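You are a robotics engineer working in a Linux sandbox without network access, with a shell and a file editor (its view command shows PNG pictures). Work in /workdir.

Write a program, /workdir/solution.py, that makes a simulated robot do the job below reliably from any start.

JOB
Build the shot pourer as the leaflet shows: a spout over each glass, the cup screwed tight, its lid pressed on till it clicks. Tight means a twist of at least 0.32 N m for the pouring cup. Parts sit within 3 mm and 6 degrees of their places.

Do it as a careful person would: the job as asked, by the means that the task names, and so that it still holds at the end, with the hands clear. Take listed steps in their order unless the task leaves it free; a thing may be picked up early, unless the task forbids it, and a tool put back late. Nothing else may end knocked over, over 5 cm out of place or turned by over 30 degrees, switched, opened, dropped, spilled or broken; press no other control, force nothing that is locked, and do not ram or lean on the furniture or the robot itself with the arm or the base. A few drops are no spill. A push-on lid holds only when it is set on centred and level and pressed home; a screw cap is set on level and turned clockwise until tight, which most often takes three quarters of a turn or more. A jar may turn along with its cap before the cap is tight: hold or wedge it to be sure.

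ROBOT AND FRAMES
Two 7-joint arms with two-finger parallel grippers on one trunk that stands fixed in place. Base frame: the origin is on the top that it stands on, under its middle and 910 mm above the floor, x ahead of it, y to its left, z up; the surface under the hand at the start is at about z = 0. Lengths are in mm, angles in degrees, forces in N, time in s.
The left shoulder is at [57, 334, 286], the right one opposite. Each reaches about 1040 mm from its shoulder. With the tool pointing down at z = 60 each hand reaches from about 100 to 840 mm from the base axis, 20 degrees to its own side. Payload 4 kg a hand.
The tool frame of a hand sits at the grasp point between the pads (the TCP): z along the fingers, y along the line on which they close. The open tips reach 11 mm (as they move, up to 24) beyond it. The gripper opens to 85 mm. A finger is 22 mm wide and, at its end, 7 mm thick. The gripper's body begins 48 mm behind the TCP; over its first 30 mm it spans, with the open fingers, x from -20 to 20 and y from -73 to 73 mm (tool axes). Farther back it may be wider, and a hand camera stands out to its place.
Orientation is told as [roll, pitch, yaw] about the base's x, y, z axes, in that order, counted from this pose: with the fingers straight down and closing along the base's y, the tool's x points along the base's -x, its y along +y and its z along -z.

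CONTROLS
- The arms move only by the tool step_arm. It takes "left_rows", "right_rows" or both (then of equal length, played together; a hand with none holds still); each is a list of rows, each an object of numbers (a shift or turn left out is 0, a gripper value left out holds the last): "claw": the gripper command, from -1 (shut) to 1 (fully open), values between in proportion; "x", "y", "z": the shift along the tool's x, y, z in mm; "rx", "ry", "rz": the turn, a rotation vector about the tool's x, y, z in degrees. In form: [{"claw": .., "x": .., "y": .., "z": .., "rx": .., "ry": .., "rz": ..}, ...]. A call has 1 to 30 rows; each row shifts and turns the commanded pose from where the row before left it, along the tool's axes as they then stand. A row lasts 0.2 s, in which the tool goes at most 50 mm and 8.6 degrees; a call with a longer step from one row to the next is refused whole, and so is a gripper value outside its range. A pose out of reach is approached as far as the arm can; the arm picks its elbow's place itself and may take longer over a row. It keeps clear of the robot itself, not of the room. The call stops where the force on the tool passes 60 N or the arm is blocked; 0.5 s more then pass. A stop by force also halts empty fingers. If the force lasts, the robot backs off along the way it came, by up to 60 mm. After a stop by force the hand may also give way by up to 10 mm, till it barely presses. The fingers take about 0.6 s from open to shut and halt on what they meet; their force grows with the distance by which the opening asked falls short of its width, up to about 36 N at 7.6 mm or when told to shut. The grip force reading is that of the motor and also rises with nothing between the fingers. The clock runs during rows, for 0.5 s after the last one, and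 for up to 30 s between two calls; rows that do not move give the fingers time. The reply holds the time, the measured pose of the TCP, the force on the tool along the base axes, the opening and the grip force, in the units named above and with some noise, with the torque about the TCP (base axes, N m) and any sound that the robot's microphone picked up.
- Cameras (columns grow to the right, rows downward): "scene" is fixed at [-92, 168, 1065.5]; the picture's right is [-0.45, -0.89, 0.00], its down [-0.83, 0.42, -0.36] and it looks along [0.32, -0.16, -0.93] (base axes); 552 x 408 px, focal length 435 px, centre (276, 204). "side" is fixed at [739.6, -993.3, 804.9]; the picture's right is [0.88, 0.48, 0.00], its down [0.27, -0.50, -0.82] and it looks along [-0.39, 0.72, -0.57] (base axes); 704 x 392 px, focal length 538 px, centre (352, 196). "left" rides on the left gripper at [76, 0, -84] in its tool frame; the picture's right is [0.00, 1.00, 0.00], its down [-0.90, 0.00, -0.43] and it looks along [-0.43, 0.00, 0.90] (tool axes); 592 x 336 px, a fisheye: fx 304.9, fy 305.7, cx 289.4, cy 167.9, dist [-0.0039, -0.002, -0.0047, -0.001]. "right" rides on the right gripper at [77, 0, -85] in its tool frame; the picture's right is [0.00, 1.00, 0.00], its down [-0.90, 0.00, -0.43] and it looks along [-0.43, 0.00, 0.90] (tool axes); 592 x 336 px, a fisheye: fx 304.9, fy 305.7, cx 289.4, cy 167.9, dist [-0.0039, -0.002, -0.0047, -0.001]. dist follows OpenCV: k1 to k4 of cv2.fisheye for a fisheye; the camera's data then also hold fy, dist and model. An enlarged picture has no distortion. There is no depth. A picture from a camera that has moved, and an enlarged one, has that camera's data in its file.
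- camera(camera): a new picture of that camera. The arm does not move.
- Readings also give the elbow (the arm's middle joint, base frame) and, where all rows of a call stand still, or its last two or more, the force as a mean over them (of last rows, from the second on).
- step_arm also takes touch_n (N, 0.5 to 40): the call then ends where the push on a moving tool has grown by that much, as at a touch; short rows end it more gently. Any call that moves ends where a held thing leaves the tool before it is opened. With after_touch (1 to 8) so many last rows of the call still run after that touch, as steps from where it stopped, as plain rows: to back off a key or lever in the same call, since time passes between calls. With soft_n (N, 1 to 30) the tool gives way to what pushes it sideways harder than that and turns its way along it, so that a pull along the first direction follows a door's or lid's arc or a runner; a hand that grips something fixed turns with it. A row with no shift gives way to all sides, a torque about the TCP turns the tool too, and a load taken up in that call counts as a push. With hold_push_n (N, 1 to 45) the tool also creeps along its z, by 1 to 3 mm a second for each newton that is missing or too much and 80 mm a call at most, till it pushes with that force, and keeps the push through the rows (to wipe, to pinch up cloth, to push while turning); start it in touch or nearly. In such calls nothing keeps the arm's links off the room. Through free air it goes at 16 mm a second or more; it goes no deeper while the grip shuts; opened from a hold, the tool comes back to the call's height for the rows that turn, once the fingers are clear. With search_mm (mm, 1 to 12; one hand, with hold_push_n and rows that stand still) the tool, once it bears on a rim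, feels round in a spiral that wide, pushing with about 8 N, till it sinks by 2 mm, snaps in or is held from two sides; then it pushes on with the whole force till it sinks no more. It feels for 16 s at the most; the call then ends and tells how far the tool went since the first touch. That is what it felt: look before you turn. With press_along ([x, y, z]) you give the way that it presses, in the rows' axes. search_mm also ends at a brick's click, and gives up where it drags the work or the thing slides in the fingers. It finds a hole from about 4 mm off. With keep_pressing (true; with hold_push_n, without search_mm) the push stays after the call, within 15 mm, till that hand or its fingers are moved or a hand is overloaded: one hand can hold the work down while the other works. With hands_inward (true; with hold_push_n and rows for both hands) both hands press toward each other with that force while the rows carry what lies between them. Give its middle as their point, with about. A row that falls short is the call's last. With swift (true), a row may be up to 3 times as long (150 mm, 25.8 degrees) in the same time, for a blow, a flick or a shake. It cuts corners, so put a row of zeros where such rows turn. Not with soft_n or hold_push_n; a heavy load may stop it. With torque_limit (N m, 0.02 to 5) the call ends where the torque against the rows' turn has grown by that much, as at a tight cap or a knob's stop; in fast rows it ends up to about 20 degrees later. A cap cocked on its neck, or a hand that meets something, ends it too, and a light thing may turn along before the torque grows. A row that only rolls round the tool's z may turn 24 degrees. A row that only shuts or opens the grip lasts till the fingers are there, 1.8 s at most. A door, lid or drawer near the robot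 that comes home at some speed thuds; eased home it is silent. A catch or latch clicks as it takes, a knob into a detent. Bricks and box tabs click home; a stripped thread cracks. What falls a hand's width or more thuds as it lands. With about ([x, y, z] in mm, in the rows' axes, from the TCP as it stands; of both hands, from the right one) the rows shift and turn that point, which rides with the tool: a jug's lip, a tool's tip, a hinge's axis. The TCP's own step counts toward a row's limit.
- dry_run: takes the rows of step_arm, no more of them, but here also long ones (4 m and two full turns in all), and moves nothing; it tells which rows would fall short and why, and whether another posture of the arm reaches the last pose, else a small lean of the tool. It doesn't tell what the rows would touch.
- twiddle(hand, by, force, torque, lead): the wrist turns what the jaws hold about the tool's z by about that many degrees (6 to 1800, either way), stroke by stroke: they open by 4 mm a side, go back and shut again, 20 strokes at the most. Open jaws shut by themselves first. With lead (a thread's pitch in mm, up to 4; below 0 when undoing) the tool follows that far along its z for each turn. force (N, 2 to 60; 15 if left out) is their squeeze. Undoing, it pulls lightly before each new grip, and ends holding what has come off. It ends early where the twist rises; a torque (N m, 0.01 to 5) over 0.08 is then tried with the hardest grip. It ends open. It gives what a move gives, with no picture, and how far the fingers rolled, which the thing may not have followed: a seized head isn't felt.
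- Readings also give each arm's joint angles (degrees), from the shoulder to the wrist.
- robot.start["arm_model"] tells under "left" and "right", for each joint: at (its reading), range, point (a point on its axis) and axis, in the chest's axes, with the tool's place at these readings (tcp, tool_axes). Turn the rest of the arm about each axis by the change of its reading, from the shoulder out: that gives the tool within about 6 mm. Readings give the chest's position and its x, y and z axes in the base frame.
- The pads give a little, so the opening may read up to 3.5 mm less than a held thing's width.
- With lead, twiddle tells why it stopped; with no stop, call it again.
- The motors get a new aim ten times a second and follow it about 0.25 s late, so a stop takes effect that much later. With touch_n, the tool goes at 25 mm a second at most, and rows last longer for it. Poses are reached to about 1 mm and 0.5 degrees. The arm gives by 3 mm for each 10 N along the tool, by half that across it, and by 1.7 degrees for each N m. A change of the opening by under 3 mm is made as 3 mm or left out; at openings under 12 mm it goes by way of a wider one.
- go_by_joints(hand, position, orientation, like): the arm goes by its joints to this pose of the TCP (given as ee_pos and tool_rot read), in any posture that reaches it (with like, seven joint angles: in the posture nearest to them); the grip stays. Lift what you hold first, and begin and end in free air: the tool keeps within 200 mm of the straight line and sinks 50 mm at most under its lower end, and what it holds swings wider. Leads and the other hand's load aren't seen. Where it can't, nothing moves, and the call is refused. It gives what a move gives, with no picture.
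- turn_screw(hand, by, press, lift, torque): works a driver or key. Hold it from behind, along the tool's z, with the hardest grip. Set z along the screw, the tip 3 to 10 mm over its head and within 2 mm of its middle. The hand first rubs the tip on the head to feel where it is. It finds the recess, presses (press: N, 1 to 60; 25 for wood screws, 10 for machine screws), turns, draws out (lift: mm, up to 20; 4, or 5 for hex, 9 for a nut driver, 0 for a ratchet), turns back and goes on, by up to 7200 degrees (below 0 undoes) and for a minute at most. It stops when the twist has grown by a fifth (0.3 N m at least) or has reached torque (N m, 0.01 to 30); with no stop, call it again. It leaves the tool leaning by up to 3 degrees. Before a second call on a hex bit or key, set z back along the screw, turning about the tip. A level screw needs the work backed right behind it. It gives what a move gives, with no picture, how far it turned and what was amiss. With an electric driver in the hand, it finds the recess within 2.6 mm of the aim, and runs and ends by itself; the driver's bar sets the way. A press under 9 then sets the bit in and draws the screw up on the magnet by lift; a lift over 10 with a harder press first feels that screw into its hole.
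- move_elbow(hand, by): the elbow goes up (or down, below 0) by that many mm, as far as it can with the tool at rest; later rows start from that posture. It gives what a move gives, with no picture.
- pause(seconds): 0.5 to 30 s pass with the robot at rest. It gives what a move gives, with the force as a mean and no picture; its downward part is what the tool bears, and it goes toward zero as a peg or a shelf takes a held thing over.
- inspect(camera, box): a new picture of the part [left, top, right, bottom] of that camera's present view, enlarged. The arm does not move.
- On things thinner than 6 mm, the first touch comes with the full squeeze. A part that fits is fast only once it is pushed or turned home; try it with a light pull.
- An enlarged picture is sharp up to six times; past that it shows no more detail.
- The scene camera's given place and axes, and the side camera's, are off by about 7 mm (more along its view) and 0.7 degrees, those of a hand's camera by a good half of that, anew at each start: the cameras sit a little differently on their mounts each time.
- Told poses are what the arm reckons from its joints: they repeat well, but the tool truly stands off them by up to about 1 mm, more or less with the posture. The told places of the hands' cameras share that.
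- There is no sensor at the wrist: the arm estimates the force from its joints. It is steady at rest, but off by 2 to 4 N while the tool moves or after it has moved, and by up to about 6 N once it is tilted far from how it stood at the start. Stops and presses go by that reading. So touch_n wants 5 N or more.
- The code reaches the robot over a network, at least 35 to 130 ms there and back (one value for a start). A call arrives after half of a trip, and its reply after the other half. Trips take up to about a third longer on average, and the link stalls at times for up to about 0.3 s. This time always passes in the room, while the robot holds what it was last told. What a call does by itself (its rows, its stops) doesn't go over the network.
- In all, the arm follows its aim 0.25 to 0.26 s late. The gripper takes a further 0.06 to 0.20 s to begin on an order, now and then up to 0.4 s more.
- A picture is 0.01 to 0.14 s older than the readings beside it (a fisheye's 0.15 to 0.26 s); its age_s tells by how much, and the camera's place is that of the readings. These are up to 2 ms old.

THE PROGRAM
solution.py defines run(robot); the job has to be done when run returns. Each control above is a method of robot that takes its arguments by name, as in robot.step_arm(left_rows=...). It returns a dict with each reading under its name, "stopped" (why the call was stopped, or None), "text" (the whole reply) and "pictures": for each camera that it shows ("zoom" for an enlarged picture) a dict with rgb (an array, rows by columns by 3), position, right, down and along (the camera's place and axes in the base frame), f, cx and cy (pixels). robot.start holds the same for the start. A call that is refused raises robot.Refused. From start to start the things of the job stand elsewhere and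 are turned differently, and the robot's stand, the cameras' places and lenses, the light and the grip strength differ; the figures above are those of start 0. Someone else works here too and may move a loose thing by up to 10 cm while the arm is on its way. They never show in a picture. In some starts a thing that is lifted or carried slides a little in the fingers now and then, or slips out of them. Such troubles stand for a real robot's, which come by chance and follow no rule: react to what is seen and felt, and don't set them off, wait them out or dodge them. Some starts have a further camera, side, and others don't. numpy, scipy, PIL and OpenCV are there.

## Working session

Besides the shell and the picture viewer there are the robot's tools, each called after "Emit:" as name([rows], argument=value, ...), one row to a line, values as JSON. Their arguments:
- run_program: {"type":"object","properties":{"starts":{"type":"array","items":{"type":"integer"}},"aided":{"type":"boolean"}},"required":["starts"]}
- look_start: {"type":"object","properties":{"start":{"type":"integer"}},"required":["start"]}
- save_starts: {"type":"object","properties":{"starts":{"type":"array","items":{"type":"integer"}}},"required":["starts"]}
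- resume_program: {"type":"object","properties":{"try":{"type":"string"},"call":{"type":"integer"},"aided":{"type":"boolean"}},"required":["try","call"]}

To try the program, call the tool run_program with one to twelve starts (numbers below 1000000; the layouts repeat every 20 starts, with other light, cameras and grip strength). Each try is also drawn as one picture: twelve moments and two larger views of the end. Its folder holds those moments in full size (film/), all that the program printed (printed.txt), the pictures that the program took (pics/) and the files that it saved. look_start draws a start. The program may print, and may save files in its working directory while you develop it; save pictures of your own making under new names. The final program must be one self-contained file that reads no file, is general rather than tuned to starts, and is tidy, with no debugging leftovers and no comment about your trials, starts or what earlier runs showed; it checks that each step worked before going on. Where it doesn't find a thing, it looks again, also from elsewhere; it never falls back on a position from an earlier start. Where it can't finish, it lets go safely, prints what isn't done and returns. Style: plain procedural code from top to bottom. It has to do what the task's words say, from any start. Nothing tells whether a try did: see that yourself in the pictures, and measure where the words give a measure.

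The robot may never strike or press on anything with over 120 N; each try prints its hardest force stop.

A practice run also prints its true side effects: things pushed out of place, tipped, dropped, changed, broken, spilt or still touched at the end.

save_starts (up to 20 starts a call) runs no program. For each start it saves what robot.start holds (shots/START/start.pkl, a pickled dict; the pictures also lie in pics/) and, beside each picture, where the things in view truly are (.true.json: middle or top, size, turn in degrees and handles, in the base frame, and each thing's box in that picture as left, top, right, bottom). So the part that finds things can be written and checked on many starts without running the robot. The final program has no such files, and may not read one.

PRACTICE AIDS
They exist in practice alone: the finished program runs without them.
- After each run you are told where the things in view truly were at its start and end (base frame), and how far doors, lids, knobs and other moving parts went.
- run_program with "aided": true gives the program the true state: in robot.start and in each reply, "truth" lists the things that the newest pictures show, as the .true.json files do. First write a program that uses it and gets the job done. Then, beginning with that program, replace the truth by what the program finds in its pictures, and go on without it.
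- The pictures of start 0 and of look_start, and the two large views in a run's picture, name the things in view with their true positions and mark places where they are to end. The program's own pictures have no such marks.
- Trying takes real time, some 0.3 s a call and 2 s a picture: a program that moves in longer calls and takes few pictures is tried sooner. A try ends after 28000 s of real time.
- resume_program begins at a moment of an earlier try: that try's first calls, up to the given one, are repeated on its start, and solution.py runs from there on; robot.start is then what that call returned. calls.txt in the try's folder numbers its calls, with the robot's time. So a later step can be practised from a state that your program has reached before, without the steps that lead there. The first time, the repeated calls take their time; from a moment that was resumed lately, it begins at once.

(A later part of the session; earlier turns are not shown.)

```bash
cd /workdir && cat src/10_geom.py src/20_mesh.py src/30_fit.py
```

```text
import functools

import cv2
import numpy as np
from scipy.optimize import least_squares
from scipy.spatial.transform import Rotation


# ---------------------------------------------------------------- frames (4 x 4, mm, degrees)

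def shift(x=0.0, y=0.0, z=0.0):
    frame = np.eye(4)
    frame[:3, 3] = x, y, z
    return frame


def turn(x=0.0, y=0.0, z=0.0):
    """The frame that is turned by this rotation vector."""
    frame = np.eye(4)
    frame[:3, :3] = cv2.Rodrigues(np.radians([x, y, z]))[0]
    return frame


def nudge(six):
    return shift(*six[:3]) @ turn(*six[3:])


def inverse(frame):
    return np.linalg.inv(frame)


def carry(frame, points):
    return np.asarray(points, float) @ frame[:3, :3].T + frame[:3, 3]


def turn_of(frame):
    return Rotation.from_matrix(frame[:3, :3]).as_rotvec(degrees=True)


def heading(vector):
    return np.degrees(np.arctan2(vector[1], vector[0]))


def lean(frame):
    """The angle between a frame's z and the vertical."""
    return np.degrees(np.arccos(np.clip(frame[2, 2], -1, 1)))


def wrap(angle, period=360):
    return (angle + period / 2) % period - period / 2


def length(vector):
    return np.linalg.norm(vector, axis=-1)


def unit(vector):
    return vector / (length(vector)[..., None] + 1e-12)


def gap(one, other):
    """How far two frames are apart, in mm and in degrees."""
    between = inverse(one) @ other
    return length(between[:3, 3]), length(turn_of(between))


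# ---------------------------------------------------------------- shapes

PLAIN, GOLD, COPPER = 0, 1, 2


def body(grid, tint=PLAIN, skip=(), rounded=(), spacing=2.5, clear=False):
    """A body whose surface runs through a row of closed loops of points.

    Its edges are points, each with its direction, the normals of its two faces, whether it is sharp, and the
    tint by which the body stands out. Loops named in skip give no edge; rounded ones show only as an outline.
    Its skin is points all over it, with their normals and tint. A clear body hides nothing."""
    sides = grid.shape[1] - 1
    faces = np.stack([grid[:-1, :-1], grid[:-1, 1:], grid[1:, 1:], grid[1:, :-1]], axis=2)
    normals = unit(np.cross(faces[:, :, 2] - faces[:, :, 0], faces[:, :, 3] - faces[:, :, 1]))
    edges, skin = [], []
    for i, loop in enumerate(grid):
        lines = []
        if np.ptp(loop, axis=0).any() and i not in skip:
            lines += [(*line, i not in rounded)
                      for line in zip(loop, loop[1:], normals[max(i - 1, 0)], normals[min(i, len(faces) - 1)])]
        if i < len(faces) and length((grid[i + 1] - loop)[1:].mean(axis=0)) > 1.6:
            lines += [(*line, sides <= 6) for line in zip(loop, grid[i + 1], np.roll(normals[i], 1, axis=0), normals[i])]
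        for start, end, one, other, sharp in lines:
            count = max(round(length(end - start) / spacing), length(end - start) > 0.6)
            edges += [[*(start + (k + 0.5) / count * (end - start)), *unit(end - start), *one, *other, sharp, tint]
                      for k in range(int(count))]
    for lower, upper, facing in zip(grid, grid[1:], normals):
        for loop in np.linspace(lower, upper, int(length(upper - lower).max() / spacing) + 2):
            run = np.r_[0, np.cumsum(length(np.diff(loop, axis=0)) + 1e-9)]
            places = np.interp(np.linspace(0, run[-1], int(run[-1] / spacing) + 1, endpoint=False), run, range(sides + 1))
            skin.append(np.column_stack([*(np.interp(places, range(sides + 1), column) for column in loop.T),
                                         facing[places.astype(int)], np.full(len(places), tint)]))
    return {"edges": np.array(edges), "faces": faces.reshape(-1, 4, 3)[:0 if clear else None], "skin": np.vstack(skin)}


def polygon(sides):
    """The closed loop whose flats lie at a radius of 1, one of them facing x."""
    angles = (np.arange(sides + 1) - 0.5) * 2 * np.pi / sides
    return np.column_stack([np.cos(angles), np.sin(angles), 0 * angles]) / np.cos(np.pi / sides)


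def lathe(profile, sides=36, frame=np.eye(4), **options):
    """A round body or a prism from its (radius, height) profile, which runs outward, up and inward again."""
    return body(carry(frame, [radius * polygon(sides) + (0, 0, height) for radius, height in profile]), **options)


def joined(*bodies):
    return {key: np.concatenate([body[key] for body in bodies]) for key in bodies[0]}


def moved(frame, shape):
    """A shape that stands in this frame."""
    edges, skin = shape["edges"].copy(), shape["skin"].copy()
    for table, columns in ((edges, 12), (skin, 6)):
        table[:, :columns] = (table[:, :columns].reshape(-1, 3) @ frame[:3, :3].T).reshape(-1, columns)
        table[:, :3] += frame[:3, 3]
    return {"edges": edges, "faces": carry(frame, shape["faces"]), "skin": skin}


def block(frame, size, **options):
    """A box that stands on the frame's origin."""
    stretch = np.diag([size[0] / 2, size[1] / 2, 1, 1])
    return lathe([(0, 0), (1, 0), (1, size[2]), (0, size[2])], 4, frame @ stretch, **options)


def copper_block(half, height, rounding):
    """A square block with rounded edges."""
    quarter = np.radians([0, 30, 60, 90])
    loops = []
    for level, angle in [(rounding, -angle) for angle in quarter[::-1]] + [(height - rounding, angle) for angle in quarter]:
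        corner = half - rounding + rounding * max(np.cos(angle), 0.01) * np.column_stack([np.cos(quarter), np.sin(quarter)])
        corner = np.column_stack([corner, np.full(4, level + rounding * np.sin(angle))])
        loops.append(np.vstack([carry(turn(z=90 * k), corner) for k in range(5)])[:17])
    return body(np.array([loops[0] * (0, 0, 1), *loops, loops[-1] * (0, 0, 1)]), COPPER, rounded=range(10), spacing=1.7)


def copper_tube(start, bend, bend_radius, end, radius):
    """A tube that runs along x from a start (x, z), then round a bend's centre (x, z) and down to the height end."""
    frames = [shift(start[0], 0, start[1]) @ turn(y=90)]
    frames += [shift(bend[0], 0, bend[1]) @ turn(y=angle) @ shift(-bend_radius) for angle in (90, 112.5, 135, 157.5, 180)]
    frames += [shift(bend[0] + bend_radius, 0, end) @ turn(y=180)]
    return body(np.array([carry(frame, radius * polygon(16)) for frame in frames]), COPPER, (0,), range(6), spacing=2)


SIX = [turn(z=60 * k) for k in range(6)]
RINGS = [side @ shift(98.1, 0, 18.7) for side in SIX]
PEGS = [side @ shift(44.4, 0, 19.5) for side in SIX]
SHAPES = {
    "base": joined(
        lathe([(125, 0), (125, 18.7), (0, 18.7)], 96, skip=(0,), spacing=5.5),
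        lathe([(19.1, 18.7), (19.1, 40), (13.15, 40), (13.15, 18.7)], 6, tint=GOLD, skip=(0, 3)),
        *(lathe([(21.26, 0), (21.26, 5.1), (17.54, 5.1), (17.54, 0)], 36, ring, tint=GOLD, skip=(0, 3)) for ring in RINGS)),
    "column": lathe([(0, 0), (11.5, 0), (13, 1.5), (13, 73.5), (11.5, 75), (0, 75)], 6, tint=COPPER, skip=(1, 4)),
    "hub": joined(
        lathe([(19.1, 0), (19.1, 15.8)], 6, tint=GOLD, skip=(1,)),
        lathe([(0, 15.8), (60, 15.8), (60, 19.5), (0, 19.5)], 72, tint=GOLD, skip=(1,)),
        lathe([(13, 19.5), (13, 41.8), (5, 41.8), (5, 48.5), (4, 51), (0, 51)], skip=(0, 2, 3)),
        *(block(peg, (9, 9, 12.8), skip=(1,), spacing=2) for peg in PEGS)),
    "glass": joined(
        lathe([(21.6, 49.3), (21.85, 54.4), (19.8, 54.4), (19.25, 49.3), (21.6, 49.3)], 48, tint=GOLD, skip=(4,)),
        lathe([(0, 0), (16.85, 0), (21.3, 50)], 48, skip=(2,), clear=True),
        lathe([(15.3, 0), (15.3, 1.5)], 48, skip=(1,), clear=True)),
    "spout": joined(copper_block(9, 20.4, 1.4), copper_tube((9, 15.6), (46.9, 6.85), 7.1, 0.3, 3.35)),
    "cup": joined(
        lathe([(0, 0), (54, 0), (54, 3.8), (28.1, 3.8), (28.1, 15.2), (0, 15.2)], 72, tint=GOLD, skip=(1, 3)),
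        lathe([(28, 15.2), (28, 96), (25, 96), (25, 15.2)], 48, skip=(0, 3), spacing=3, clear=True)),
    "lid": joined(
        lathe([(0, 0), (22.9, 0), (24.4, 1.5), (24.4, 8)], 48, tint=COPPER, skip=(2, 3)),
        lathe([(0, 8), (28.8, 8), (28.8, 12.3), (0, 12.3)], 48, tint=COPPER, skip=(1,)),
        lathe([(0, 21.5), (10.85, 21.5), (10.85, 32.5), (8.85, 34.5), (0, 34.5)], tint=GOLD, skip=(1, 3))),
}
OPEN_PADS = joined(*(block(shift(0, side * (42.55 + inset + thickness / 2), -26.4), (21.7, thickness, 32), skip=(2,), spacing=1.5)
                     for side in (1, -1) for inset, thickness in ((0, 1.5), (1.5, 5.15))))
PADS_MIDDLE = (0, 0, -12)
BOARD = (554, 901, 9)
LEAFLET = block(shift(76, 0, 7) @ turn(y=-60) @ shift(150, 0, -3), (300, 420, 3), skip=(1,), spacing=6)
DESK = joined(block(shift(z=-9), BOARD, skip=(1,), spacing=12), LEAFLET)


def tip(opening):
    """How far the fingertips reach beyond the TCP."""
    return np.sqrt(57.15 ** 2 - (opening / 2 - 5.5) ** 2) - 33.15


def finger_faces(opening):
    """The faces, in the tool's frame, by which the gripper blocks its own camera's view."""
    pad = shift(0, opening / 2 + 3.25, tip(opening) - 1) @ turn(y=180)
    boxes = [(pad, (22, 6.5, 37)), (pad @ shift(0, 3, 19) @ turn(x=-8), (26, 15, 60)),
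             (pad @ shift(0, 30, 42), (30, 44, 40)), (shift(0, 36, -62) @ turn(y=180), (44, 74, 40))]
    faces = np.concatenate([block(*box, spacing=99)["faces"] for box in boxes])
    return np.concatenate([faces, carry(turn(z=180), faces)])


# ---------------------------------------------------------------- fitting shapes to pictures

def told_frame(picture):
    frame = shift(*picture["position"])
    axes = np.column_stack([picture[key] for key in ("right", "down", "along")])
    frame[:3, :3] = Rotation.from_matrix(axes).as_matrix()
    return frame


def prepare(picture, frame, fingers):
    """A view: a picture's slopes and tints, with its camera's true frame and the fingers that stand in it."""
    rgb = picture["rgb"].astype(np.float32)
    smooth = cv2.GaussianBlur(np.sqrt(rgb + 4), (0, 0), 1.0)
    stressed = 2.5 * smooth - 1.5 * smooth.mean(axis=2, keepdims=True)
    dx, dy = (cv2.Sobel(stressed, cv2.CV_32F, *order, scale=1 / 8) for order in ((1, 0), (0, 1)))
    red, green, blue = np.log(cv2.GaussianBlur(rgb, (0, 0), 1.0) + 22).transpose(2, 0, 1)
    hue = red - green - 0.7 * (green - blue) + 0.035
    tints = np.clip(np.dstack([0 * hue, np.minimum(-hue, green - blue - 0.14), hue]) / 0.18, -0.2, 1.5)
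    return {"frame": frame, "f": picture["f"], "centre": np.array([picture["cx"], picture["cy"]]) - 0.5,
            "size": np.array(hue.shape[::-1]), "fingers": fingers, "dx": dx, "dy": dy, "tints": tints,
            "grain": max(0.02, float(np.percentile(length(dx[::4, ::4]), 35)))}


def project(view, points):
    seen = carry(inverse(view["frame"]), points)
    return view["f"] * seen[..., :2] / np.maximum(seen[..., 2:], 1) + view["centre"]


def sample(image, pixels):
    pixels = pixels.astype(np.float32)
    return cv2.remap(image, pixels[..., 0], pixels[..., 1], cv2.INTER_LINEAR, borderMode=cv2.BORDER_REPLICATE)


def hidden(eye, points, faces):
    """Which points have one of these four-cornered faces between them and the eye."""
    corners = (faces - eye).astype(np.float32)
    normals = np.cross(corners[:, 2] - corners[:, 0], corners[:, 3] - corners[:, 1])
    depths = np.sum(normals * corners[:, 0], axis=1)
    corners, normals, depths = corners[depths < 0], normals[depths < 0], depths[depths < 0]
    rays = (points - eye).astype(np.float32)
    covered = (rays - 1.2 * unit(rays)) @ normals.T < depths
    for k in range(4):
        covered &= rays @ np.cross(corners[:, k], corners[:, (k + 1) % 4]).T <= 0
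    return covered.any(axis=1)


def visible_edges(view, shape, pose, screens=()):
    """The edge samples of a shape that a view shows; screens are faces that stand in the way.

    Each has a point, a direction, the way out across it, a weight and, on the shape's outline, a tint."""
    eye = carry(inverse(pose), view["frame"][:3, 3])
    edges = shape["edges"]
    facing = np.array([np.sum(edges[:, k:k + 3] * (eye - edges[:, :3]), axis=1) > 0 for k in (6, 9)])
    pixels = project(view, carry(pose, edges[:, :3]))
    inside = np.all((pixels > 5) & (pixels < view["size"] - 6), axis=1)
    edges = edges[inside & facing.any(axis=0) & ((edges[:, 12] > 0) | ~facing.all(axis=0))]
    edges = edges[::len(edges) // 500 + 1]
    faces = np.concatenate([shape["faces"], *(carry(inverse(pose), s) for s in (view["fingers"], *screens))])
    edges = edges[~hidden(eye, edges[:, :3], faces)]
    across = np.cross(edges[:, 3:6], unit(edges[:, :3] - eye))
    out = unit(across) * np.sign(np.sum(across * (edges[:, 6:9] + edges[:, 9:12]), axis=1, keepdims=True) + 1e-9)
    tints = edges[:, 13] * ~hidden(eye, 3 * (edges[:, :3] + 1.5 * out) - 2 * eye, shape["faces"])
    return np.column_stack([edges[:, :6], out, length(across) * np.where(tints > 0, 1, 0.7), tints])


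def find_edges(view, edges, pose, reach):
    """For each sample: its pixel, its normal, the offset to the best edge nearby, that edge's strength."""
    points = carry(pose, edges[:, :3])
    pixels = project(view, points)
    along, out = (project(view, points + 0.1 * edges[:, k:k + 3] @ pose[:3, :3].T) - pixels for k in (3, 6))
    along = unit(along)
    normals = unit(out - along * np.sum(out * along, axis=1, keepdims=True))
    steps = np.arange(-np.ceil(2 * reach) - 2, np.ceil(2 * reach) + 3)
    spots = pixels[:, None] + steps[:, None] * normals[:, None]
    dx, dy, tints = (sum(sample(view[key], spots + k * along[:, None]) for k in (-2, 0, 2)) / 3
                     for key in ("dx", "dy", "tints"))
    across = length(dx * normals[:, None, :1] + dy * normals[:, None, 1:])
    lengthwise = length(dx * along[:, None, :1] + dy * along[:, None, 1:])
    before, middle, after = across[:, :-2], across[:, 1:-1], across[:, 2:]
    strength = np.maximum(middle - 1.5 * lengthwise[:, 1:-1], 0) / view["grain"]
    strength = strength ** 2 / (strength ** 2 + 9) * ((middle >= before) & (middle > after))
    rows = np.arange(len(edges))
    tint = tints[rows, :, edges[:, 10].astype(int)]
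    strength *= np.where(edges[:, 10:] > 0, np.clip(0.5 + (tint[:, :-2] - tint[:, 2:]) / 0.15, 0.1, 1), 1)
    offsets = steps[1:-1] + np.clip((after - before) / (2 * (2 * middle - before - after) + 1e-9), -0.5, 0.5)
    best = np.argmax(strength * middle ** 0.3 * np.exp(-0.5 * (offsets / reach) ** 2), axis=1)
    return pixels, normals, offsets[rows, best], strength[rows, best]


def fit(shape, pose, views, spread, reach=3.0, screens=(), pivot=None):
    """Moves a shape till its edges lie on those of the views; gives its pose and the share that matches.

    spread tells how far the pose may be off along and about the axes of pivot (its own, if there is none);
    reach is the first search width in mm."""
    pivot = pose if pivot is None else pivot
    spread, offset, total = np.array(spread, float), inverse(pivot) @ pose, np.zeros(6)
    trials = [inverse(offset) @ nudge(0.01 * axis) @ offset for axis in np.eye(6)]
    for number, width in enumerate(np.geomspace(reach, 0.35, 12)):
        if number % 4 == 0:
            shown = [(view, visible_edges(view, shape, pose, screens)) for view in views]
            shown = [(view, edges) for view, edges in shown if len(edges) > 8]
        if not shown:
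            return pose, 0.0
        table = []
        for view, edges in shown:
            size = length(carry(pose, edges[:, :3].mean(axis=0)) - view["frame"][:3, 3]) / view["f"]
            pixels, normals, offsets, strengths = find_edges(view, edges, pose, max(1.2, width / size))
            moved = np.array([project(view, carry(pose @ trial, edges[:, :3])) - pixels for trial in trials])
            table.append([offsets * size, strengths, edges[:, 9], np.full(len(edges), size),
                          *np.sum(moved * normals, axis=2) * size / 0.01])
        offsets, strengths, weights, sizes, *slopes = np.hstack(table)
        slopes, step, blur = np.array(slopes), np.zeros(6), np.hypot(width, 0.7 * sizes)
        for soft in (1.0, 0.7, 0.5, 0.5):
            trust = 2 * weights * strengths / (1 + ((offsets - step @ slopes) / (soft * blur)) ** 2) ** 2 / (0.5 + blur) ** 2
            step = np.linalg.solve(slopes * trust @ slopes.T + np.diag(spread ** -2),
                                   slopes @ (trust * offsets) - total / spread ** 2)
        total += step
        pose = pivot @ nudge(total) @ offset
    return pose, float(np.average(strengths * np.exp(-0.5 * ((offsets - step @ slopes) / blur) ** 2), weights=weights))
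```

```bash
cd /workdir && cat src/35_find.py src/50_look.py
```

```text
# ---------------------------------------------------------------- finding the parts

GRID, CORNER, CELLS = 2.5, np.array([-80, -340]), (440, 680)
GROUND = np.dstack((np.mgrid[:CELLS[0], :CELLS[1]] + CORNER[:, None, None]) * GRID)
TINTS = {"base": GOLD, "hub": GOLD, "cup": GOLD, "glass": GOLD, "column": COPPER, "spout": COPPER, "lid": COPPER}
TINTED = {kind: shape["skin"][shape["skin"][:, 6] == TINTS[kind]] for kind, shape in SHAPES.items()}
TINTED["glass"] = TINTED["glass"][length(TINTED["glass"][:, :2]) > 19.9]  # the wall dulls the inside of the band
SYMMETRY = {"base": 60, "column": 60, "hub": 60, "spout": 360, "glass": 0, "cup": 0, "lid": 0}
TIPPED = {"column": [turn(y=90)], "glass": [turn(y=84)], "cup": [turn(y=106)], "lid": [turn(y=132), turn(y=180)],
          "hub": [turn(y=18)], "spout": [turn(y=-90), turn(y=6.5) @ turn(x=90), turn(y=6.5) @ turn(x=-90), turn(y=2) @ turn(x=180)]}
COUNTS = {"column": 1, "hub": 1, "glass": 6, "spout": 6, "cup": 1, "lid": 1}
MATCH = 0.42


def points_of(part):
    return carry(part["pose"], SHAPES[part["kind"]]["skin"][:, :3])


def faces_of(parts):
    return [carry(part["pose"], SHAPES[part["kind"]]["faces"]) for part in parts]


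def middle(part):
    points = carry(part["pose"], SHAPES[part["kind"]]["skin"][::9, :3])
    return (points.min(axis=0) + points.max(axis=0)) / 2


def stood(kind, attitude):
    """The pose in which a part, turned so, rests with its middle over the origin."""
    part = {"kind": kind, "pose": attitude}
    return shift(*-middle(part)[:2], -points_of(part)[:, 2].min()) @ attitude


def ways_to_rest(kind):
    upright = [turn(z=yaw) for yaw in range(0, SYMMETRY[kind] or 1, 5 if kind == "base" else 15)]
    yaws = range(0, 360, 45 if kind in ("hub", "cup", "lid") else 15)
    tipped = [turn(z=yaw) @ attitude for attitude in TIPPED.get(kind, ()) for yaw in yaws]
    return [stood(kind, attitude) for attitude in upright + tipped]


RESTS = {kind: ways_to_rest(kind) for kind in SHAPES}


def cast(view, points, level):
    """The cells of the ground grid in front of which a view sees these points."""
    eye = view["frame"][:3, 3]
    rays = points - eye
    return np.round((eye[:2] + rays[:, :2] * (level - eye[2]) / np.minimum(rays[:, 2:], -1)) / GRID).astype(int) - CORNER


def floor_at(cell, points):
    """The height of the counter, the board or the marble base under these points."""
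    on_board = np.all(abs(carry(inverse(cell["desk"]), points)[..., :2]) < np.divide(BOARD[:2], 2), axis=-1)
    on_base = sum(length(points[..., :2] - base["pose"][:2, 3]) < 123 for base in cell["built"][:1])
    return cell["desk"][2, 3] - BOARD[2] * ~on_board + 18.7 * on_base


def height_over_floor(cell, part):
    points = points_of(part)
    return np.percentile(points[:, 2] - floor_at(cell, points), 2)


def likelihood(pose):
    """Parts lie on their side less often than they stand, and seldom upside down."""
    return np.interp(lean(pose), (20, 95, 105), (1, 0.97, 0.8))


def grounded(cell, part, view):
    """A part, slid along its line of sight till it rests on what is under it."""
    ray = part["pose"][:3, 3] - view["frame"][:3, 3]
    return dict(part, pose=shift(*-height_over_floor(cell, part) * ray / ray[2]) @ part["pose"])


def hints(cell, view, kinds, explained=()):
    """Rough poses of parts of one tint, from those patches of it in a view that no known points explain."""
    desk = cell["desk"]
    level = desk[2, 3] + 15
    pixels = project(view, np.dstack([GROUND, np.full(CELLS, level)]))
    tinted = sample(cv2.GaussianBlur(view["tints"][..., TINTS[kinds[0]]], (0, 0), 0.8), pixels).clip(max=1)
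    marked = tinted > np.clip(cv2.blur(tinted, (7, 7)) + 0.08, 0.12, 0.6)
    marked &= (abs(GROUND[..., 1] - desk[1, 3]) < BOARD[1] / 2 + 110) & (abs(GROUND[..., 0] - 350) < 370)
    known = np.zeros(CELLS, np.uint8)
    for points in explained:
        known[tuple(np.clip(cast(view, points, level), 0, np.subtract(CELLS, 1)).T)] = 1
    free = np.all((pixels > 0) & (pixels < view["size"] - 1), axis=2) & (cv2.dilate(known, np.ones((4, 4))) == 0)
    tinted *= free
    tiles, counts = np.unique(np.argwhere(marked & free) // 24, axis=0, return_counts=True)
    found = []
    for tile in tiles[counts > 8]:
        for kind in kinds:
            answers = []
            for rest in RESTS[kind]:
                pose = shift(*(tile * 24 + 12 + CORNER) * GRID, desk[2, 3]) @ rest
                cells = cast(view, carry(pose, TINTED[kind][:, :3]), level)
                low, high = cells.min(axis=0) - 2, cells.max(axis=0) + 3
                if min(low) < 20 or max(high + 20 - CELLS) > 0:
                    continue
                inside = np.zeros(high - low, np.float32)
                inside[tuple((cells - low).T)] = 0.2
                inside[tuple((cells - low)[TINTED[kind][:, 3:6] @ pose[2, :3] > 0.5].T)] = 1
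                around = (cv2.dilate(inside, np.ones((5, 5))) > 0).astype(np.float32) - (inside > 0)
                answer = cv2.matchTemplate(tinted[low[0] - 20:high[0] + 20, low[1] - 20:high[1] + 20],
                                           inside / inside.sum() - around / around.sum(), cv2.TM_CCORR)
                best = np.array(np.unravel_index(answer.argmax(), answer.shape)) - 20
                if abs(best).max() < 20 and answer.max() > (0.12 if kind in ("glass", "base") else 0.2):
                    answers.append({"kind": kind, "pose": shift(*best * GRID, 0) @ pose,
                                    "score": answer.max() * inside.sum() ** 0.25 * likelihood(pose)})
            found += [grounded(cell, hint, view) for hint in sorted(answers, key=lambda hint: -hint["score"])[:5]]
    return found


def share_shown(view, part, screens=()):
    """The share of a part that lies within a view, with nothing in front of it."""
    points = points_of(part)[::23]
    pixels = project(view, points)
    inside = np.all((pixels > 0) & (pixels < view["size"]), axis=1)
    return np.mean(inside & ~hidden(view["frame"][:3, 3], points, np.concatenate([view["fingers"], *screens])))


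def tint_match(view, part):
    """How well a part's tinted skin covers a patch of its tint in a view, and is covered by it: 0 to 1."""
    skin = TINTED[part["kind"]]
    points = carry(part["pose"], skin[:, :3])
    pixels = project(view, points).round().astype(int)
    inside = np.all((pixels >= 0) & (pixels < view["size"]), axis=1)
    lit = inside & (skin[:, 3:6] @ part["pose"][2, :3] > 0.5)
    if not lit.any():
        return 0.0
    blank = np.ones(view["size"][::-1], np.uint8)
    blank[pixels[inside, 1], pixels[inside, 0]] = 0
    away = cv2.distanceTransform(blank, cv2.DIST_L2, 3) * length(points[0] - view["frame"][:3, 3]) / view["f"]
    tints = view["tints"][..., TINTS[part["kind"]]]
    own = tints[pixels[lit, 1], pixels[lit, 0]]
    ground, tint = np.median(tints[(away > 3) & (away < 12)]), np.percentile(own, 75)
    limit = ground + max(0.35 * (tint - ground), 0.1)
    return np.mean(own > limit) * np.sum((tints > limit) & (away < 2)) / (1 + np.sum((tints > limit) & (away < 12)))


def variants(part):
    """Poses that look much like the part's own from above."""
    pose = part["pose"]
    if part["kind"] == "spout":
        across = unit(np.cross((0, 0, 1), pose[:3, 0]))
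        return [pose @ shift(z=11) @ turn(x=angle) @ shift(z=-11) for angle in (90, 180, 270)] + [
            shift(*end) @ turn(*angle * across) @ shift(*-end) @ pose
            for end in carry(pose, [(0, 0, 10), (54, 0, 10)]) for angle in (-10, 10)]
    if part["kind"] in ("hub", "column"):
        level = shift(*carry(pose, (0, 0, 18))) @ turn(z=heading(pose[:3, 0])) @ shift(z=-18)
        return [pose @ turn(z=angle) for angle in (-20, -10, 10, 20, 30)] + ([level] if 5 < lean(pose) < 30 else [])
    if part["kind"] == "glass" and lean(pose) > 45:
        rim = shift(*carry(pose, (0, 0, 52)))
        return [rim @ turn(z=angle) @ inverse(rim) @ pose @ shift(z=slide) for angle in (-7, 7, 173, 187) for slide in (-5, 0, 5)]
    return []


def measured(part, views, others, count):
    """A loose part, fitted anew to so many of the views that show it best."""
    screens = faces_of([other for other in others if length(middle(other) - middle(part)) < 150])
    shares = [share_shown(view, part, screens) for view in views]
    ranks = np.argsort([length(view["frame"][:3, 3] - middle(part)) / (share + 0.01) for view, share in zip(views, shares)])
    views = [views[k] for k in ranks[:count] if shares[k] > 0.6]
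    shape, near = SHAPES[part["kind"]], 3 if count > 1 else 1.5
    pose, score = fit(shape, part["pose"], views, (near, near, near, 2 * near, 2 * near, 6), 4.0, screens)
    for first in (part["pose"], pose):
        if lean(first) < 7:
            level = shift(*first[:3, 3]) @ turn(z=heading(first[:3, 0]))
            level, level_score = fit(shape, level, views, (3, 3, near / 2, 0.01, 0.01, 6), 4.0, screens)
            if level_score > score - (0.04 if lean(pose) > 0.5 else 0):
                pose, score = level, level_score
    part = {"kind": part["kind"], "pose": pose}
    tint = max((tint_match(view, part) for view in views), default=0)
    return dict(part, score=np.sqrt(score * tint) * likelihood(pose),dbg=(round(score,2),round(float(tint),2)))


def best_of(rivals, views, others, count):
    """The best fit among these rough parts and, while that gets better, among its variants."""
    best = {"score": -1}
    for _ in range(4):
        better = max((measured(rival, views, others, count) for rival in rivals), key=lambda part: part["score"], default=best)
        if better["score"] < best["score"] + 0.01:
            break
        best = better
        rivals = [best] + [dict(best, pose=pose) for pose in variants(best)]
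    return best


def alike(one, other):
    return length(middle(one) - middle(other)) < 5 and gap(one["pose"], other["pose"])[1] < 10


def overlap(one, other):
    """Whether two parts, seen from above, claim the same ground."""
    cells = [set(map(tuple, (points_of(part)[:, :2] // 4).tolist())) for part in (one, other)]
    return len(cells[0] & cells[1]) > 0.2 * min(map(len, cells))


def recognise(cell, views, kept):
    """The parts that these views show besides the seated and the kept ones, the large kinds first."""
    known, found = cell["built"] + kept, []
    for kinds in (("hub", "cup"), ("lid", "column", "spout"), ("glass",)):
        explained = [carry(cell["desk"], LEAFLET["skin"][:, :3])] + [
            carry(part["pose"], TINTED[part["kind"]][:, :3]) if part["kind"] in ("base", "glass") else points_of(part)
            for part in known + found]
        rough = sorted((hint for view in views for hint in hints(cell, view, kinds, explained)),
                       key=lambda hint: -hint["score"])
        while rough:
            near = [length(middle(hint) - middle(rough[0])) < 25 for hint in rough]
            rivals = []
            for hint in (hint for hint, close in zip(rough, near) if close):
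                sure = [part for part in known + found if part["kind"] == hint["kind"] and part["score"] > 0.6]
                same = [rival for rival in rivals if rival["kind"] == hint["kind"]]
                if len(sure) < COUNTS[hint["kind"]] and len(same) < 4 and not any(alike(hint, rival) for rival in same):
                    rivals.append(hint)
            rough = [hint for hint, close in zip(rough, near) if not close]
            best = best_of(rivals, views, known + found, 1)
            if best["score"] > MATCH and all(best["score"] > part["score"] for part in found if overlap(best, part)):
                found = [part for part in found if not overlap(best, part)] + [best]
    return found


# ---------------------------------------------------------------- looking

def picture_of(cell, hand, box):
    """A view of a part of a hand camera's picture, with the tool's pose at that moment."""
    reply = cell["robot"].inspect(camera=hand, box=[int(edge) for edge in box])
    picture = reply["pictures"]["zoom"]
    told = told_frame(picture)
    pose = told @ inverse(cell["mount"][hand])
    view = prepare(picture, told @ cell["error"][hand], carry(pose, finger_faces(cell["reading"][hand + "_opening"])))
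    keep(cell, hand, picture, pose, reply)
    return dict(view, hand=hand, told=told, tool=pose)


def look(cell, hand, points):
    """A view of these points, as far as the middle of a hand camera's picture takes them in."""
    lens = cell["lens"][hand]
    seen = carry(inverse(tool(cell, hand) @ cell["mount"][hand]), points)
    angles = np.arctan2(length(seen[:, :2]), seen[:, 2])
    pixels = (lens["cx"], lens["cy"]) + lens["f"] * angles[:, None] * unit(seen[:, :2])
    low, high = np.array([lens["cx"] - 175, 0]), np.array([lens["cx"] + 175, lens["rows"]])
    return picture_of(cell, hand, [*np.clip(pixels.min(axis=0) - 20, low, high - 80),
                                   *np.clip(pixels.max(axis=0) + 20, low + 80, high)])


def around(point, radius):
    return np.array([point + radius * side[:3, 0] for side in SIX])


def camera_over(cell, hand, point, distance, yaw, pitch):
    """The pose from which a hand's camera looks straight at a point."""
    pose = hand_at((0, 0, 0), yaw, pitch)
    return shift(*(point - carry(pose @ cell["mount"][hand], (0, 0, distance)))) @ pose


def nearest_turn(pose, like):
    """That one of a six-sided thing's equal poses which is most like the given one."""
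    return min((pose @ side for side in SIX), key=lambda other: gap(other, like)[1])


def find_base(cell, views, screens=()):
    """The base's pose in these views, or None."""
    rough = [hint for view in views for hint in hints(dict(cell, built=[]), view, ["base"])]
    rough.sort(key=lambda hint: -hint["score"])
    fits = [fit(SHAPES["base"], shift(*depth * views[0]["frame"][:3, 2]) @ hint["pose"], views, (8, 8, 8, 1, 1, 4), 4.0, screens)
            for hint in rough[:2] for depth in (-7, 0, 7)]
    pose, score = max(fits, key=lambda result: result[1], default=(None, 0))
    return pose if score > 0.5 else None


def solve_mounts(cell, sights, pads):
    """Finds the base's pose, and how each camera truly sits, from sights of the base and of the pads' middle."""
    marks = np.array([ring[:3, 3] for ring in RINGS] + [(0, 0, 40)])

    def unpack(numbers):
        base = shift(*numbers[:2], BOARD[2] + numbers[2]) @ turn(z=numbers[3])
        return base, {"left": nudge(numbers[4:10]), "right": nudge(numbers[10:])}

    def misses(numbers):
        base, errors = unpack(numbers)
        pixels = [project(dict(view, frame=view["told"] @ errors[view["hand"]]), carry(base, marks))
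                  - project(view, carry(pose, marks)) for view, pose in sights]
        near = [carry(cell["mount"][hand] @ errors[hand], seen) - PADS_MIDDLE for hand, seen in pads.items()]
        return np.r_[np.ravel(pixels), 8 * np.ravel(near), numbers[2] / 0.5, numbers[4:] / np.tile((4, 4, 7, 0.4, 0.4, 0.4), 2)]

    first = sights[0][1]
    result = least_squares(misses, np.r_[first[:2, 3], 0, heading(first[:3, 0]), np.zeros(12)], loss="soft_l1")
    base, cell["error"] = unpack(result.x)
    trace('cal',len(sights),result.x.round(2),np.std(result.fun).round(2))
    return base


def calibrate(cell):
    """Looks with each hand at the base from several sides, and at its own open fingers."""
    sights, fingers, pads = [], {}, {}
    for hand in SIDE:
        set_fingers(cell, hand, 85)
        for roll, pitch, distance in ((75, 15, 430), (165, 0, 310), (255, 20, 300), (120, -10, 330)):
            places = [sights[0][1][:3, 3]] if sights else [np.array([340, y, 9]) for y in (0, 200, -200)]
            for place in places:
                yaw = heading(place - cell["shoulder"][hand]) + SIDE[hand] * roll
                travel(cell, hand, *(camera_over(cell, hand, place, distance, yaw, share * pitch) for share in (1, 0)))
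                view = look(cell, hand, around(place, 135 if sights else 300))
                pose = find_base(cell, [view])
                if pose is not None:
                    sights.append((view, nearest_turn(pose, sights[0][1] if sights else pose)))
                    break
        if sum(view["hand"] == hand for view, _ in sights) < 2:
            raise RuntimeError("the marble base isn't to be seen")
        fingers[hand] = look(cell, hand, carry(tool(cell, hand), OPEN_PADS["skin"][:, :3]))
    solve_mounts(cell, sights, pads)
    for hand, view in fingers.items():
        view = dict(view, frame=view["told"] @ cell["error"][hand], fingers=view["fingers"][:0])
        starts = [view["tool"] @ shift(x, y, z) for x in (-1.5, 1.5) for y in (-2, 0, 2) for z in (-3, 0, 3)]
        fits = [fit(OPEN_PADS, start, [view], (3, 3, 3, 0.01, 0.01, 0.01), 2.0) for start in starts]
        pose, score = max(fits, key=lambda result: result[1])
        trace('pads',hand,round(score,2),(inverse(view['tool'])@pose)[:3,3].round(1))
        if score > 0.45:
            pads[hand] = carry(inverse(view["frame"]) @ pose, PADS_MIDDLE)
    cell["built"] = [{"kind": "base", "pose": solve_mounts(cell, sights, pads), "score": 1}]


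def move_built(cell, carrier, pose):
    """Gives a seated part a new pose; what it carries goes with it."""
    riders = {"base": SHAPES, "hub": ("hub", "spout", "cup", "lid"), "cup": ("cup", "lid")}[carrier["kind"]]
    change = pose @ inverse(carrier["pose"])
    for part in cell["built"]:
        if part["kind"] in riders:
            part["pose"] = change @ part["pose"]


def refit(cell, carrier, views, in_front=()):
    """Measures anew where a carrier stands. The hub's turn shows best by the spouts that it carries."""
    shape, spouts = SHAPES[carrier["kind"]], built(cell, "spout") if carrier["kind"] == "hub" else []
    shape = joined(shape, *(moved(peg, SHAPES["spout"]) for peg in PEGS
                            if any(gap(carrier["pose"] @ peg, spout["pose"])[0] < 10 for spout in spouts)))
    screens = faces_of([other for other in cell["built"] if not any(other is own for own in [carrier] + spouts)] + [*in_front])
    tilt = 0.1 if carrier["kind"] == "base" else 1.0
    fits = []
    for changes in ([turn(z=yaw) for yaw in (0, -4, 4, -8, 8)], [side @ shift(6) @ inverse(side) for side in SIX]):
        for change in changes:
            pose, score = fit(shape, carrier["pose"] @ change, views, (2, 2, 1, tilt, tilt, 2), 3.0, screens)
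            fits.append((score + 0.01 * (not fits), pose))
        score, pose = max(fits, key=lambda result: result[0])
        if score > 0.6:
            break
    trace(' carrier',round(score,2),(pose[:3,3]-carrier['pose'][:3,3]).round(1),turn_of(pose@inverse(carrier['pose'])).round(1),round(lean(pose),1))
    if score < 0.3:
        raise RuntimeError(f"the {carrier['kind']} isn't where it was")
    move_built(cell, carrier, pose)
    return pose


def recount(cell, views):
    """Strikes off those seated glasses and spouts that the views no longer show in their seats."""
    refit(cell, built(cell, "hub")[0], views)
    for part in built(cell, "glass") + built(cell, "spout"):
        others = [other for other in cell["built"] if other is not part]
        screens = faces_of(others)
        best = sorted(views, key=lambda view: -share_shown(view, part, screens))[:4]
        pose, score = fit(SHAPES[part["kind"]], part["pose"], best, (1.5, 1.5, 1, 1, 1, 2), 3.0, screens)
        tint = max(tint_match(view, dict(part, pose=pose)) for view in best)
        if score * tint < 0.07:
            trace('STRUCK',part['kind'],middle(part).round(),round(score,2),round(tint,2))
            cell["built"] = others


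def survey(cell):
    """Looks over the whole table with both hands, from other places each time, and lists the loose parts."""
    ahead, aside, height = ((320, 0, 490), (260, 40, 450), (400, -30, 450))[cell["surveys"] % 3]
    cell["surveys"] += 1
    views = []
    for hand in sorted(SIDE, key=lambda hand: gap(cell["aim"][hand], parking(hand))[0] < 70):
        for y, pitch in ((100, 10), (330, 4)):
            pose = hand_at((0, 0, 0), SIDE[hand] * 90, pitch)
            eye = (ahead, cell["desk"][1, 3] / 2 + SIDE[hand] * (y + aside), height)
            pose = shift(*(eye - carry(pose, cell["mount"][hand][:3, 3]))) @ pose
            travel(cell, hand, pose, shift(50) @ pose)
            views += [picture_of(cell, hand, box) for box in ((100, 0, 330, 215), (250, 0, 480, 215))]
    base = cell["built"][0]["pose"]
    screens = faces_of(cell["built"][1:])
    if fit(SHAPES["base"], base, views, (1, 1, 0.3, 0.01, 0.01, 0.5), 2.0, screens)[1] < 0.45:
        found = find_base(cell, views, screens)
        if found is not None:
            found = shift(*found[:2, 3], base[2, 3]) @ turn(z=heading(found[:3, 0]))
            move_built(cell, cell["built"][0], nearest_turn(found, base))
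    if cell["surveys"] == 1:
        starts = [shift(base[0, 3] + 100 + x, base[1, 3] + y, base[2, 3]) for x in (-40, 0, 40) for y in (-50, 0, 50)]
        fits = [fit(DESK, start, views, (40, 40, 0.01, 0.01, 0.01, 3), 25.0) for start in starts]
        cell["desk"] = max(fits, key=lambda result: result[1])[0]
    if built(cell, "hub") and not built(cell, "cup"):
        recount(cell, views)
    on_top = [best_of([part], views, cell["built"], 2) for part in cell["loose"] if middle(part)[2] > 80]
    on_top = [part for part in on_top if part["score"] > MATCH]
    cell["loose"] = on_top + recognise(cell, views, on_top)
    trace('survey',cell["desk"][:2,3].round(),[(p['kind'][:2],int(p['score']*100),*middle(p)[:2].astype(int).tolist(),int(lean(p['pose']))) for p in cell["loose"]])


def look_over(cell, view):
    """Brings the loose parts that a view shows up to date; where one is gone, seeks it in the view."""
    kept, gone = [], False
    for part in cell["loose"]:
        others = [other for other in cell["built"] + cell["loose"] if other is not part]
        if share_shown(view, part, faces_of(others)) > 0.9:
            part = best_of([part], [view], others, 1)
        if part["score"] > MATCH:
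            kept.append(part)
        else:
            gone = True
            trace('gone',part['kind'],middle(part).round(),part.get('dbg'))
    cell["loose"] = kept + (recognise(cell, [view], kept) if gone else [])
```

```bash
cd /workdir && cat src/40_motion.py
```

```text
# ---------------------------------------------------------------- moving the arms

DOWN = np.diag([-1.0, 1.0, -1.0, 1.0])
SIDE = {"left": 1, "right": -1}
UPPER_ARM, FOREARM, WRIST = 421.0, 314.0, 310.0
PARKED = [-27, 0, 0, 90, 0, 90, 105]
CLUTTER_HEIGHT, CRUISING_HEIGHT = 250, 60


def note(cell, reply):
    if "clock" in reply:
        cell["reading"] = reply
        cell["heard"] += str(reply.get("heard", ""))
        if reply.get("heard"):trace('HEARD',reply["heard"])
    return reply


def tool(cell, hand):
    """The measured pose of a hand."""
    reading = cell["reading"]
    pose = shift(*reading[hand + "_ee_pos"])
    pose[:3, :3] = Rotation.from_euler("xyz", reading[hand + "_tool_rot"], degrees=True).as_matrix()
    return pose @ DOWN


def hand_at(point, yaw, pitch=0.0):
    return shift(*point) @ turn(z=yaw) @ turn(y=pitch) @ DOWN


def raised(pose, by):
    return shift(z=by) @ pose


def at_height(pose, height):
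    return raised(pose, height - pose[2, 3])


def arm_terms(cell, hand, pose):
    """A pose as the arm sees it: the wrist's radius and bearing, the height, the tool's tilt and its roll."""
    upright = pose @ DOWN
    axis = np.cross((0, 0, 1), upright[:3, 2])
    tilt = unit(axis) * lean(upright)
    wrist = carry(pose, (0, 0, -WRIST)) - cell["shoulder"][hand]
    roll = heading((turn(*-tilt) @ upright)[:3, 0]) - heading(wrist)
    return np.array([length(wrist[:2]), heading(wrist), pose[2, 3], *tilt[:2], (SIDE[hand] * roll + 15) % 360 - 15])


def arc(cell, hand, start, goal):
    """Poses from start to goal, round the shoulder and never through the end of the wrist's travel."""
    first, last = arm_terms(cell, hand, start), arm_terms(cell, hand, goal)
    if gap(start, cell["aim"][hand])[1] < 1:
        rolled = 165 - cell["reading"][hand + "_joint angles"][6]
        first[5] = rolled + wrap(first[5] - rolled)
    if abs(wrap(last[5] - first[5])) < 12:
        last[5] = first[5] + wrap(last[5] - first[5])
    for count in range(1, 200):
        poses = []
        for radius, bearing, height, tilt_x, tilt_y, roll in np.linspace(first, last, count + 1):
            pose = turn(tilt_x, tilt_y) @ turn(z=bearing + SIDE[hand] * roll) @ DOWN
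            wrist = cell["shoulder"][hand] + carry(turn(z=bearing), (radius, 0, 0))
            poses.append(shift(*(wrist + WRIST * pose[:3, 2])[:2], height) @ pose)
        if all(np.less(gap(one, other), (45, 8.4)).all() for one, other in zip(poses, poses[1:])):
            return poses[1:]


def line(start, goal, step=40.0):
    """Poses along the straight line from start to goal."""
    millimetres, degrees = gap(start, goal)
    count = int(max(millimetres / step, degrees / 8)) + 1
    way, spin = goal[:3, 3] - start[:3, 3], turn_of(inverse(start) @ goal)
    return [shift(*way * k / count) @ start @ turn(*spin * k / count) for k in range(1, count + 1)]


def rows_for(start, poses):
    rows = []
    for one, other in zip([start] + poses, poses):
        step = inverse(one) @ other
        rows.append(dict(zip(("x", "y", "z", "rx", "ry", "rz"), map(float, [*step[:3, 3], *turn_of(step)]))))
    return rows


def follow(cell, hand, poses, rest=0, **options):
    """Moves a hand through these poses and stands still for some rows; tells whether it got to the last pose."""
    rows = rows_for(cell["aim"][hand], poses + poses[-1:] * rest)
    for first in range(0, len(rows), 30):
        reply = note(cell, cell["robot"].step_arm(**{hand + "_rows": rows[first:first + 30]}, **options))
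        if reply["stopped"]:
            break
    reached = tool(cell, hand)
    arrived = not reply["stopped"] and np.less(gap(reached, poses[-1]), (5, 2.5)).all()
    lag = inverse(poses[-1]) @ reached
    cell["aim"][hand] = poses[-1] @ nudge(0.5 * np.r_[lag[:3, 3], turn_of(lag)]) if arrived else reached
    return arrived


def set_fingers(cell, hand, opening):
    """Opens or shuts the fingers; gives the opening that they come to."""
    rows = [{"claw": float(np.clip(opening / 42.5 - 1, -1, 1))}]
    return note(cell, cell["robot"].step_arm(**{hand + "_rows": rows}))[hand + "_opening"]


def in_reach(cell, hand, poses):
    """Whether the arm can go through these poses from where it is."""
    picked = [poses[k] for k in np.unique(np.linspace(0, len(poses) - 1, 30).round().astype(int))]
    try:
        reply = cell["robot"].dry_run(**{hand + "_rows": rows_for(cell["aim"][hand], picked)})
    except cell["robot"].Refused:
        return False
    trace('dry',hand,poses[-1][:3,3].round(),reply["text"][:200].split("(row")[-1]) if "fall short" in reply["text"] else 0
    return "fall short" not in reply["text"]


def stretch(cell, hand, pose):
    """How far the elbow or the wrist is past its easy range at a pose, in units that reach 1 near its end."""
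    wrist = carry(pose, (0, 0, -WRIST)) - cell["shoulder"][hand]
    span = length(wrist)
    spread = (UPPER_ARM ** 2 + span ** 2 - FOREARM ** 2) / (2 * UPPER_ARM * span)
    slope = np.arcsin(wrist[2] / span) + np.arccos(min(spread, 1))
    elbow = UPPER_ARM * np.r_[np.cos(slope) * unit(wrist[:2]), np.sin(slope)]
    bend = np.degrees(np.arccos(unit(wrist - elbow) @ pose[:3, 2] * 0.999))
    return max(0, (300 - span) / 45, (span - 640) / 75, (190 - length(wrist[:2])) / 30, (bend - 90) / 15)


def strain(cell, hand, pose):
    """How awkward a pose is for an arm; endless where it can't take it."""
    stretched, tilt, roll = stretch(cell, hand, pose), lean(pose @ DOWN), arm_terms(cell, hand, pose)[5]
    if stretched > 1 or tilt > 70 or not 0 < roll < 332:
        return np.inf
    return tilt + 2 * max(0, tilt - 50) + 30 * stretched + 0.5 * max(0, 50 - roll, roll - 285) + 0.1 * max(0, -SIDE[hand] * pose[1, 3])


# ---------------------------------------------------------------- keeping clear of things

def cells_of(points):
    return tuple(np.clip(np.round(points[:, :2] / GRID).astype(int) - CORNER, 0, np.subtract(CELLS, 1)).T)


def height_maps(cell, without=None):
    """Over the ground grid: the heights that nothing may go under, and those that it should stay over."""
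    things = np.zeros(CELLS, np.float32)
    clouds = [points_of(part) for part in cell["built"] + cell["loose"] if part is not without]
    for points in clouds + [carry(cell["desk"], LEAFLET["skin"][:, :3])]:
        np.maximum.at(things, cells_of(points), points[:, 2])
    things[abs(GROUND[..., 1] - cell["desk"][1, 3]) > BOARD[1] / 2 + 115] = CLUTTER_HEIGHT
    things[length(GROUND) < 53] = 55
    things[(GROUND[..., 0] < 71) & (abs(GROUND[..., 1]) < 26)] = 95
    things[(GROUND[..., 0] < 20) & (abs(GROUND[..., 1]) < 22)] = 1000
    for shoulder in cell["shoulder"].values():
        things[length(GROUND - shoulder[:2]) < 50] = shoulder[2] + 60
    floor = floor_at(cell, np.dstack([GROUND, np.zeros(CELLS)])).astype(np.float32)
    tight = cv2.dilate(np.maximum(things, floor), np.ones((3, 3))) + 1
    roomy = cv2.dilate(things, cv2.getStructuringElement(cv2.MORPH_ELLIPSE, (13, 13)))
    return tight, np.maximum(tight, (roomy + 15) * (roomy > 0))


def box_points(x, y, z, spacing):
    """Points all over a box with these ranges, and over its mirror image across the tool's x."""
    ranges = [np.linspace(*span, int((span[1] - span[0]) / spacing) + 2) for span in (x, y, z)]
    grid = np.stack(np.meshgrid(*ranges, indexing="ij"), axis=-1)
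    shell = np.ones(grid.shape[:3], bool)
    shell[1:-1, 1:-1, 1:-1] = False
    return np.vstack([grid[shell], grid[shell] * (1, -1, 1)])


@functools.lru_cache(None)
def hand_points(*openings):
    """Points all over the gripper, its cameras and the wrist, with the fingers at each of these openings."""
    wrist = lathe([(46, -330), (46, -78)], 16, spacing=16)["skin"][:, :3]
    boxes = [((-20, 20), (0, 74), (-110, -50), 10), ((45, 102), (0, 22), (-115, -76), 10),
             ((-66, -38), (0, 28), (-125, -83), 10), ((0, 88), (0, 53), (-168, -136), 14)]
    for opening in openings:
        side, end = opening / 2, tip(opening)
        boxes += [((-11, 11), (side + 4, side + 7), (end - 19, end), 4), ((-13, 13), (side + 4, side + 15), (end - 44, end - 19), 5),
                  ((-20, 20), (side, side + 32), (-52, end - 42), 8)]
    return np.vstack([wrist] + [box_points(*box) for box in boxes])


def crowding(maps, pose, points):
    """How near these points of a tool at this pose come to things; endless where they would touch."""
    points = carry(pose, points)
    cells = cells_of(points)
    room = np.min(points[:, 2] - maps[0][cells])
    return np.inf if room < 0 else 15 * max(0, 2.5 - room) + 4 * np.sqrt(np.sum(points[:, 2] < maps[1][cells]))


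def routes(cell, hand, goal, maps):
    """Ways to a pose, the best first: straight up, across as low as is safe, and straight down."""
    start, held = cell["aim"][hand], cell["held"]
    points = hand_points(round(cell["reading"][hand + "_opening"]))
    if held and held["hand"] == hand:
        points = np.vstack([points, points_of(held)[::3]])
    if crowding(maps, goal, points) == np.inf:
        trace('  blocked',hand,goal[:3,3].round())
        return []
    if length((goal - start)[:2, 3]) > 90:
        maps = [np.maximum(heights, CRUISING_HEIGHT) for heights in maps]
    ways = []
    for height in np.arange(min(start[2, 3], goal[2, 3]), 560, 25):
        up, over = (at_height(pose, max(height, pose[2, 3])) for pose in (start, goal))
        across = arc(cell, hand, up, over)
        between = [pose for one, other in zip([up] + across, across) for pose in line(one, other, 12)]
        cost = max(crowding(maps, raised(pose, -12), points) for pose in between)
        if cost < np.inf:
            awkward = max(stretch(cell, hand, pose) for pose in [up] + across)
            ways.append((cost + 0.2 * height + 200 * max(0, awkward - 1), line(start, up) + across + line(over, goal)))
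        if cost == 0:
            break
    return [way for _, way in sorted(ways, key=lambda way: way[0])]


def go(cell, hand, way, rest=2, **options):
    """Follows a way to its end. After a push the arm's aim is a little off, which a second move makes good."""
    arrived = follow(cell, hand, way, rest, **options)
    if not arrived and not cell["reading"]["stopped"] and gap(cell["aim"][hand], way[-1])[0] < 25:
        trace('  again',(cell['aim'][hand]-way[-1])[:3,3].round(1))
        arrived = follow(cell, hand, line(cell["aim"][hand], way[-1], 10), rest, **options)
    if not arrived:
        raise RuntimeError(f"the {hand} hand did not get where it was sent ({cell['reading'].get('stopped')})")


def twisted(cell, hand):
    """How far the upper arm is twisted; the elbow drifts aside as the arm moves, till a joint runs out of travel."""
    return abs(cell["reading"][hand + "_joint angles"][2])


def move_to(cell, hand, *goals):
    """Takes a hand to the first of these poses that it can reach; gives that pose's number."""
    maps = height_maps(cell)
    for number, goal in enumerate(goals):
        for way in routes(cell, hand, goal, maps)[:3] if strain(cell, hand, goal) < np.inf else ():
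            if in_reach(cell, hand, way):
                go(cell, hand, way)
                if twisted(cell, hand) > 35:
                    note(cell, cell["robot"].move_elbow(hand=hand, by=300))
                    trace('  elbow',hand,cell["reading"][hand + "_joint angles"],(tool(cell,hand)-goal)[:3,3].round(1))
                return number
    raise RuntimeError(f"the {hand} hand has no way to its work")


def parking(hand):
    return hand_at((340, SIDE[hand] * 480, 400), SIDE[hand] * 90)


def flipped(cell, hand):
    """Whether the wrist is bent backward; it gets so on passing close to being stretched out."""
    return cell["reading"][hand + "_joint angles"][5] < 0


def posed(cell, hand, angles):
    """The tool's pose at these joint angles."""
    start = cell["robot"].start
    model, pose = start["arm_model"][hand], shift(*start["chest position"])
    for point, axis, at, angle in zip(model["point"], model["axis"], model["at"], angles):
        pose = pose @ shift(*point) @ turn(*np.multiply(axis, angle - at)) @ inverse(shift(*point))
    end = shift(*model["tcp"])
    end[:3, :3] = np.transpose(model["tool_axes"])
    return pose @ end


def untwist(cell, hand):
    """Takes a raised arm into its parking posture by its joints. A flipped wrist is stretched out on the way."""
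    now = cell["reading"][hand + "_joint angles"]
    stretched = [[*now[:5], -25, now[6]], [*PARKED[:5], 25, PARKED[6]]] if flipped(cell, hand) else []
    for angles in stretched + [PARKED]:
        pose = posed(cell, hand, angles) @ DOWN
        orientation = Rotation.from_matrix(pose[:3, :3]).as_euler("xyz", degrees=True)
        try:
            note(cell, cell["robot"].go_by_joints(hand=hand, position=pose[:3, 3].tolist(), orientation=orientation.tolist(), like=angles))
        except cell["robot"].Refused as refusal:
            print(f"The {hand} arm could not be untwisted: {refusal}")
        trace('  untwist',hand,cell["reading"][hand + "_joint angles"])
    cell["aim"][hand] = tool(cell, hand)


def park(cell, hand):
    """Takes a hand up and aside, and untwists its arm there."""
    if gap(cell["aim"][hand], parking(hand))[0] > 70:
        move_to(cell, hand, parking(hand), shift(50, 0, -40) @ parking(hand), at_height(cell["aim"][hand], 380))
    if gap(cell["aim"][hand], parking(hand))[0] > 70 or twisted(cell, hand) > 60 or flipped(cell, hand):
        untwist(cell, hand)


def travel(cell, hand, *goals):
    """Like move_to, with the other hand sent out of the way first."""
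    park(cell, "left" if hand == "right" else "right")
    if twisted(cell, hand) > 70 or flipped(cell, hand) and lean(goals[0] @ DOWN) < 35:
        park(cell, hand)
    return move_to(cell, hand, *goals)
```

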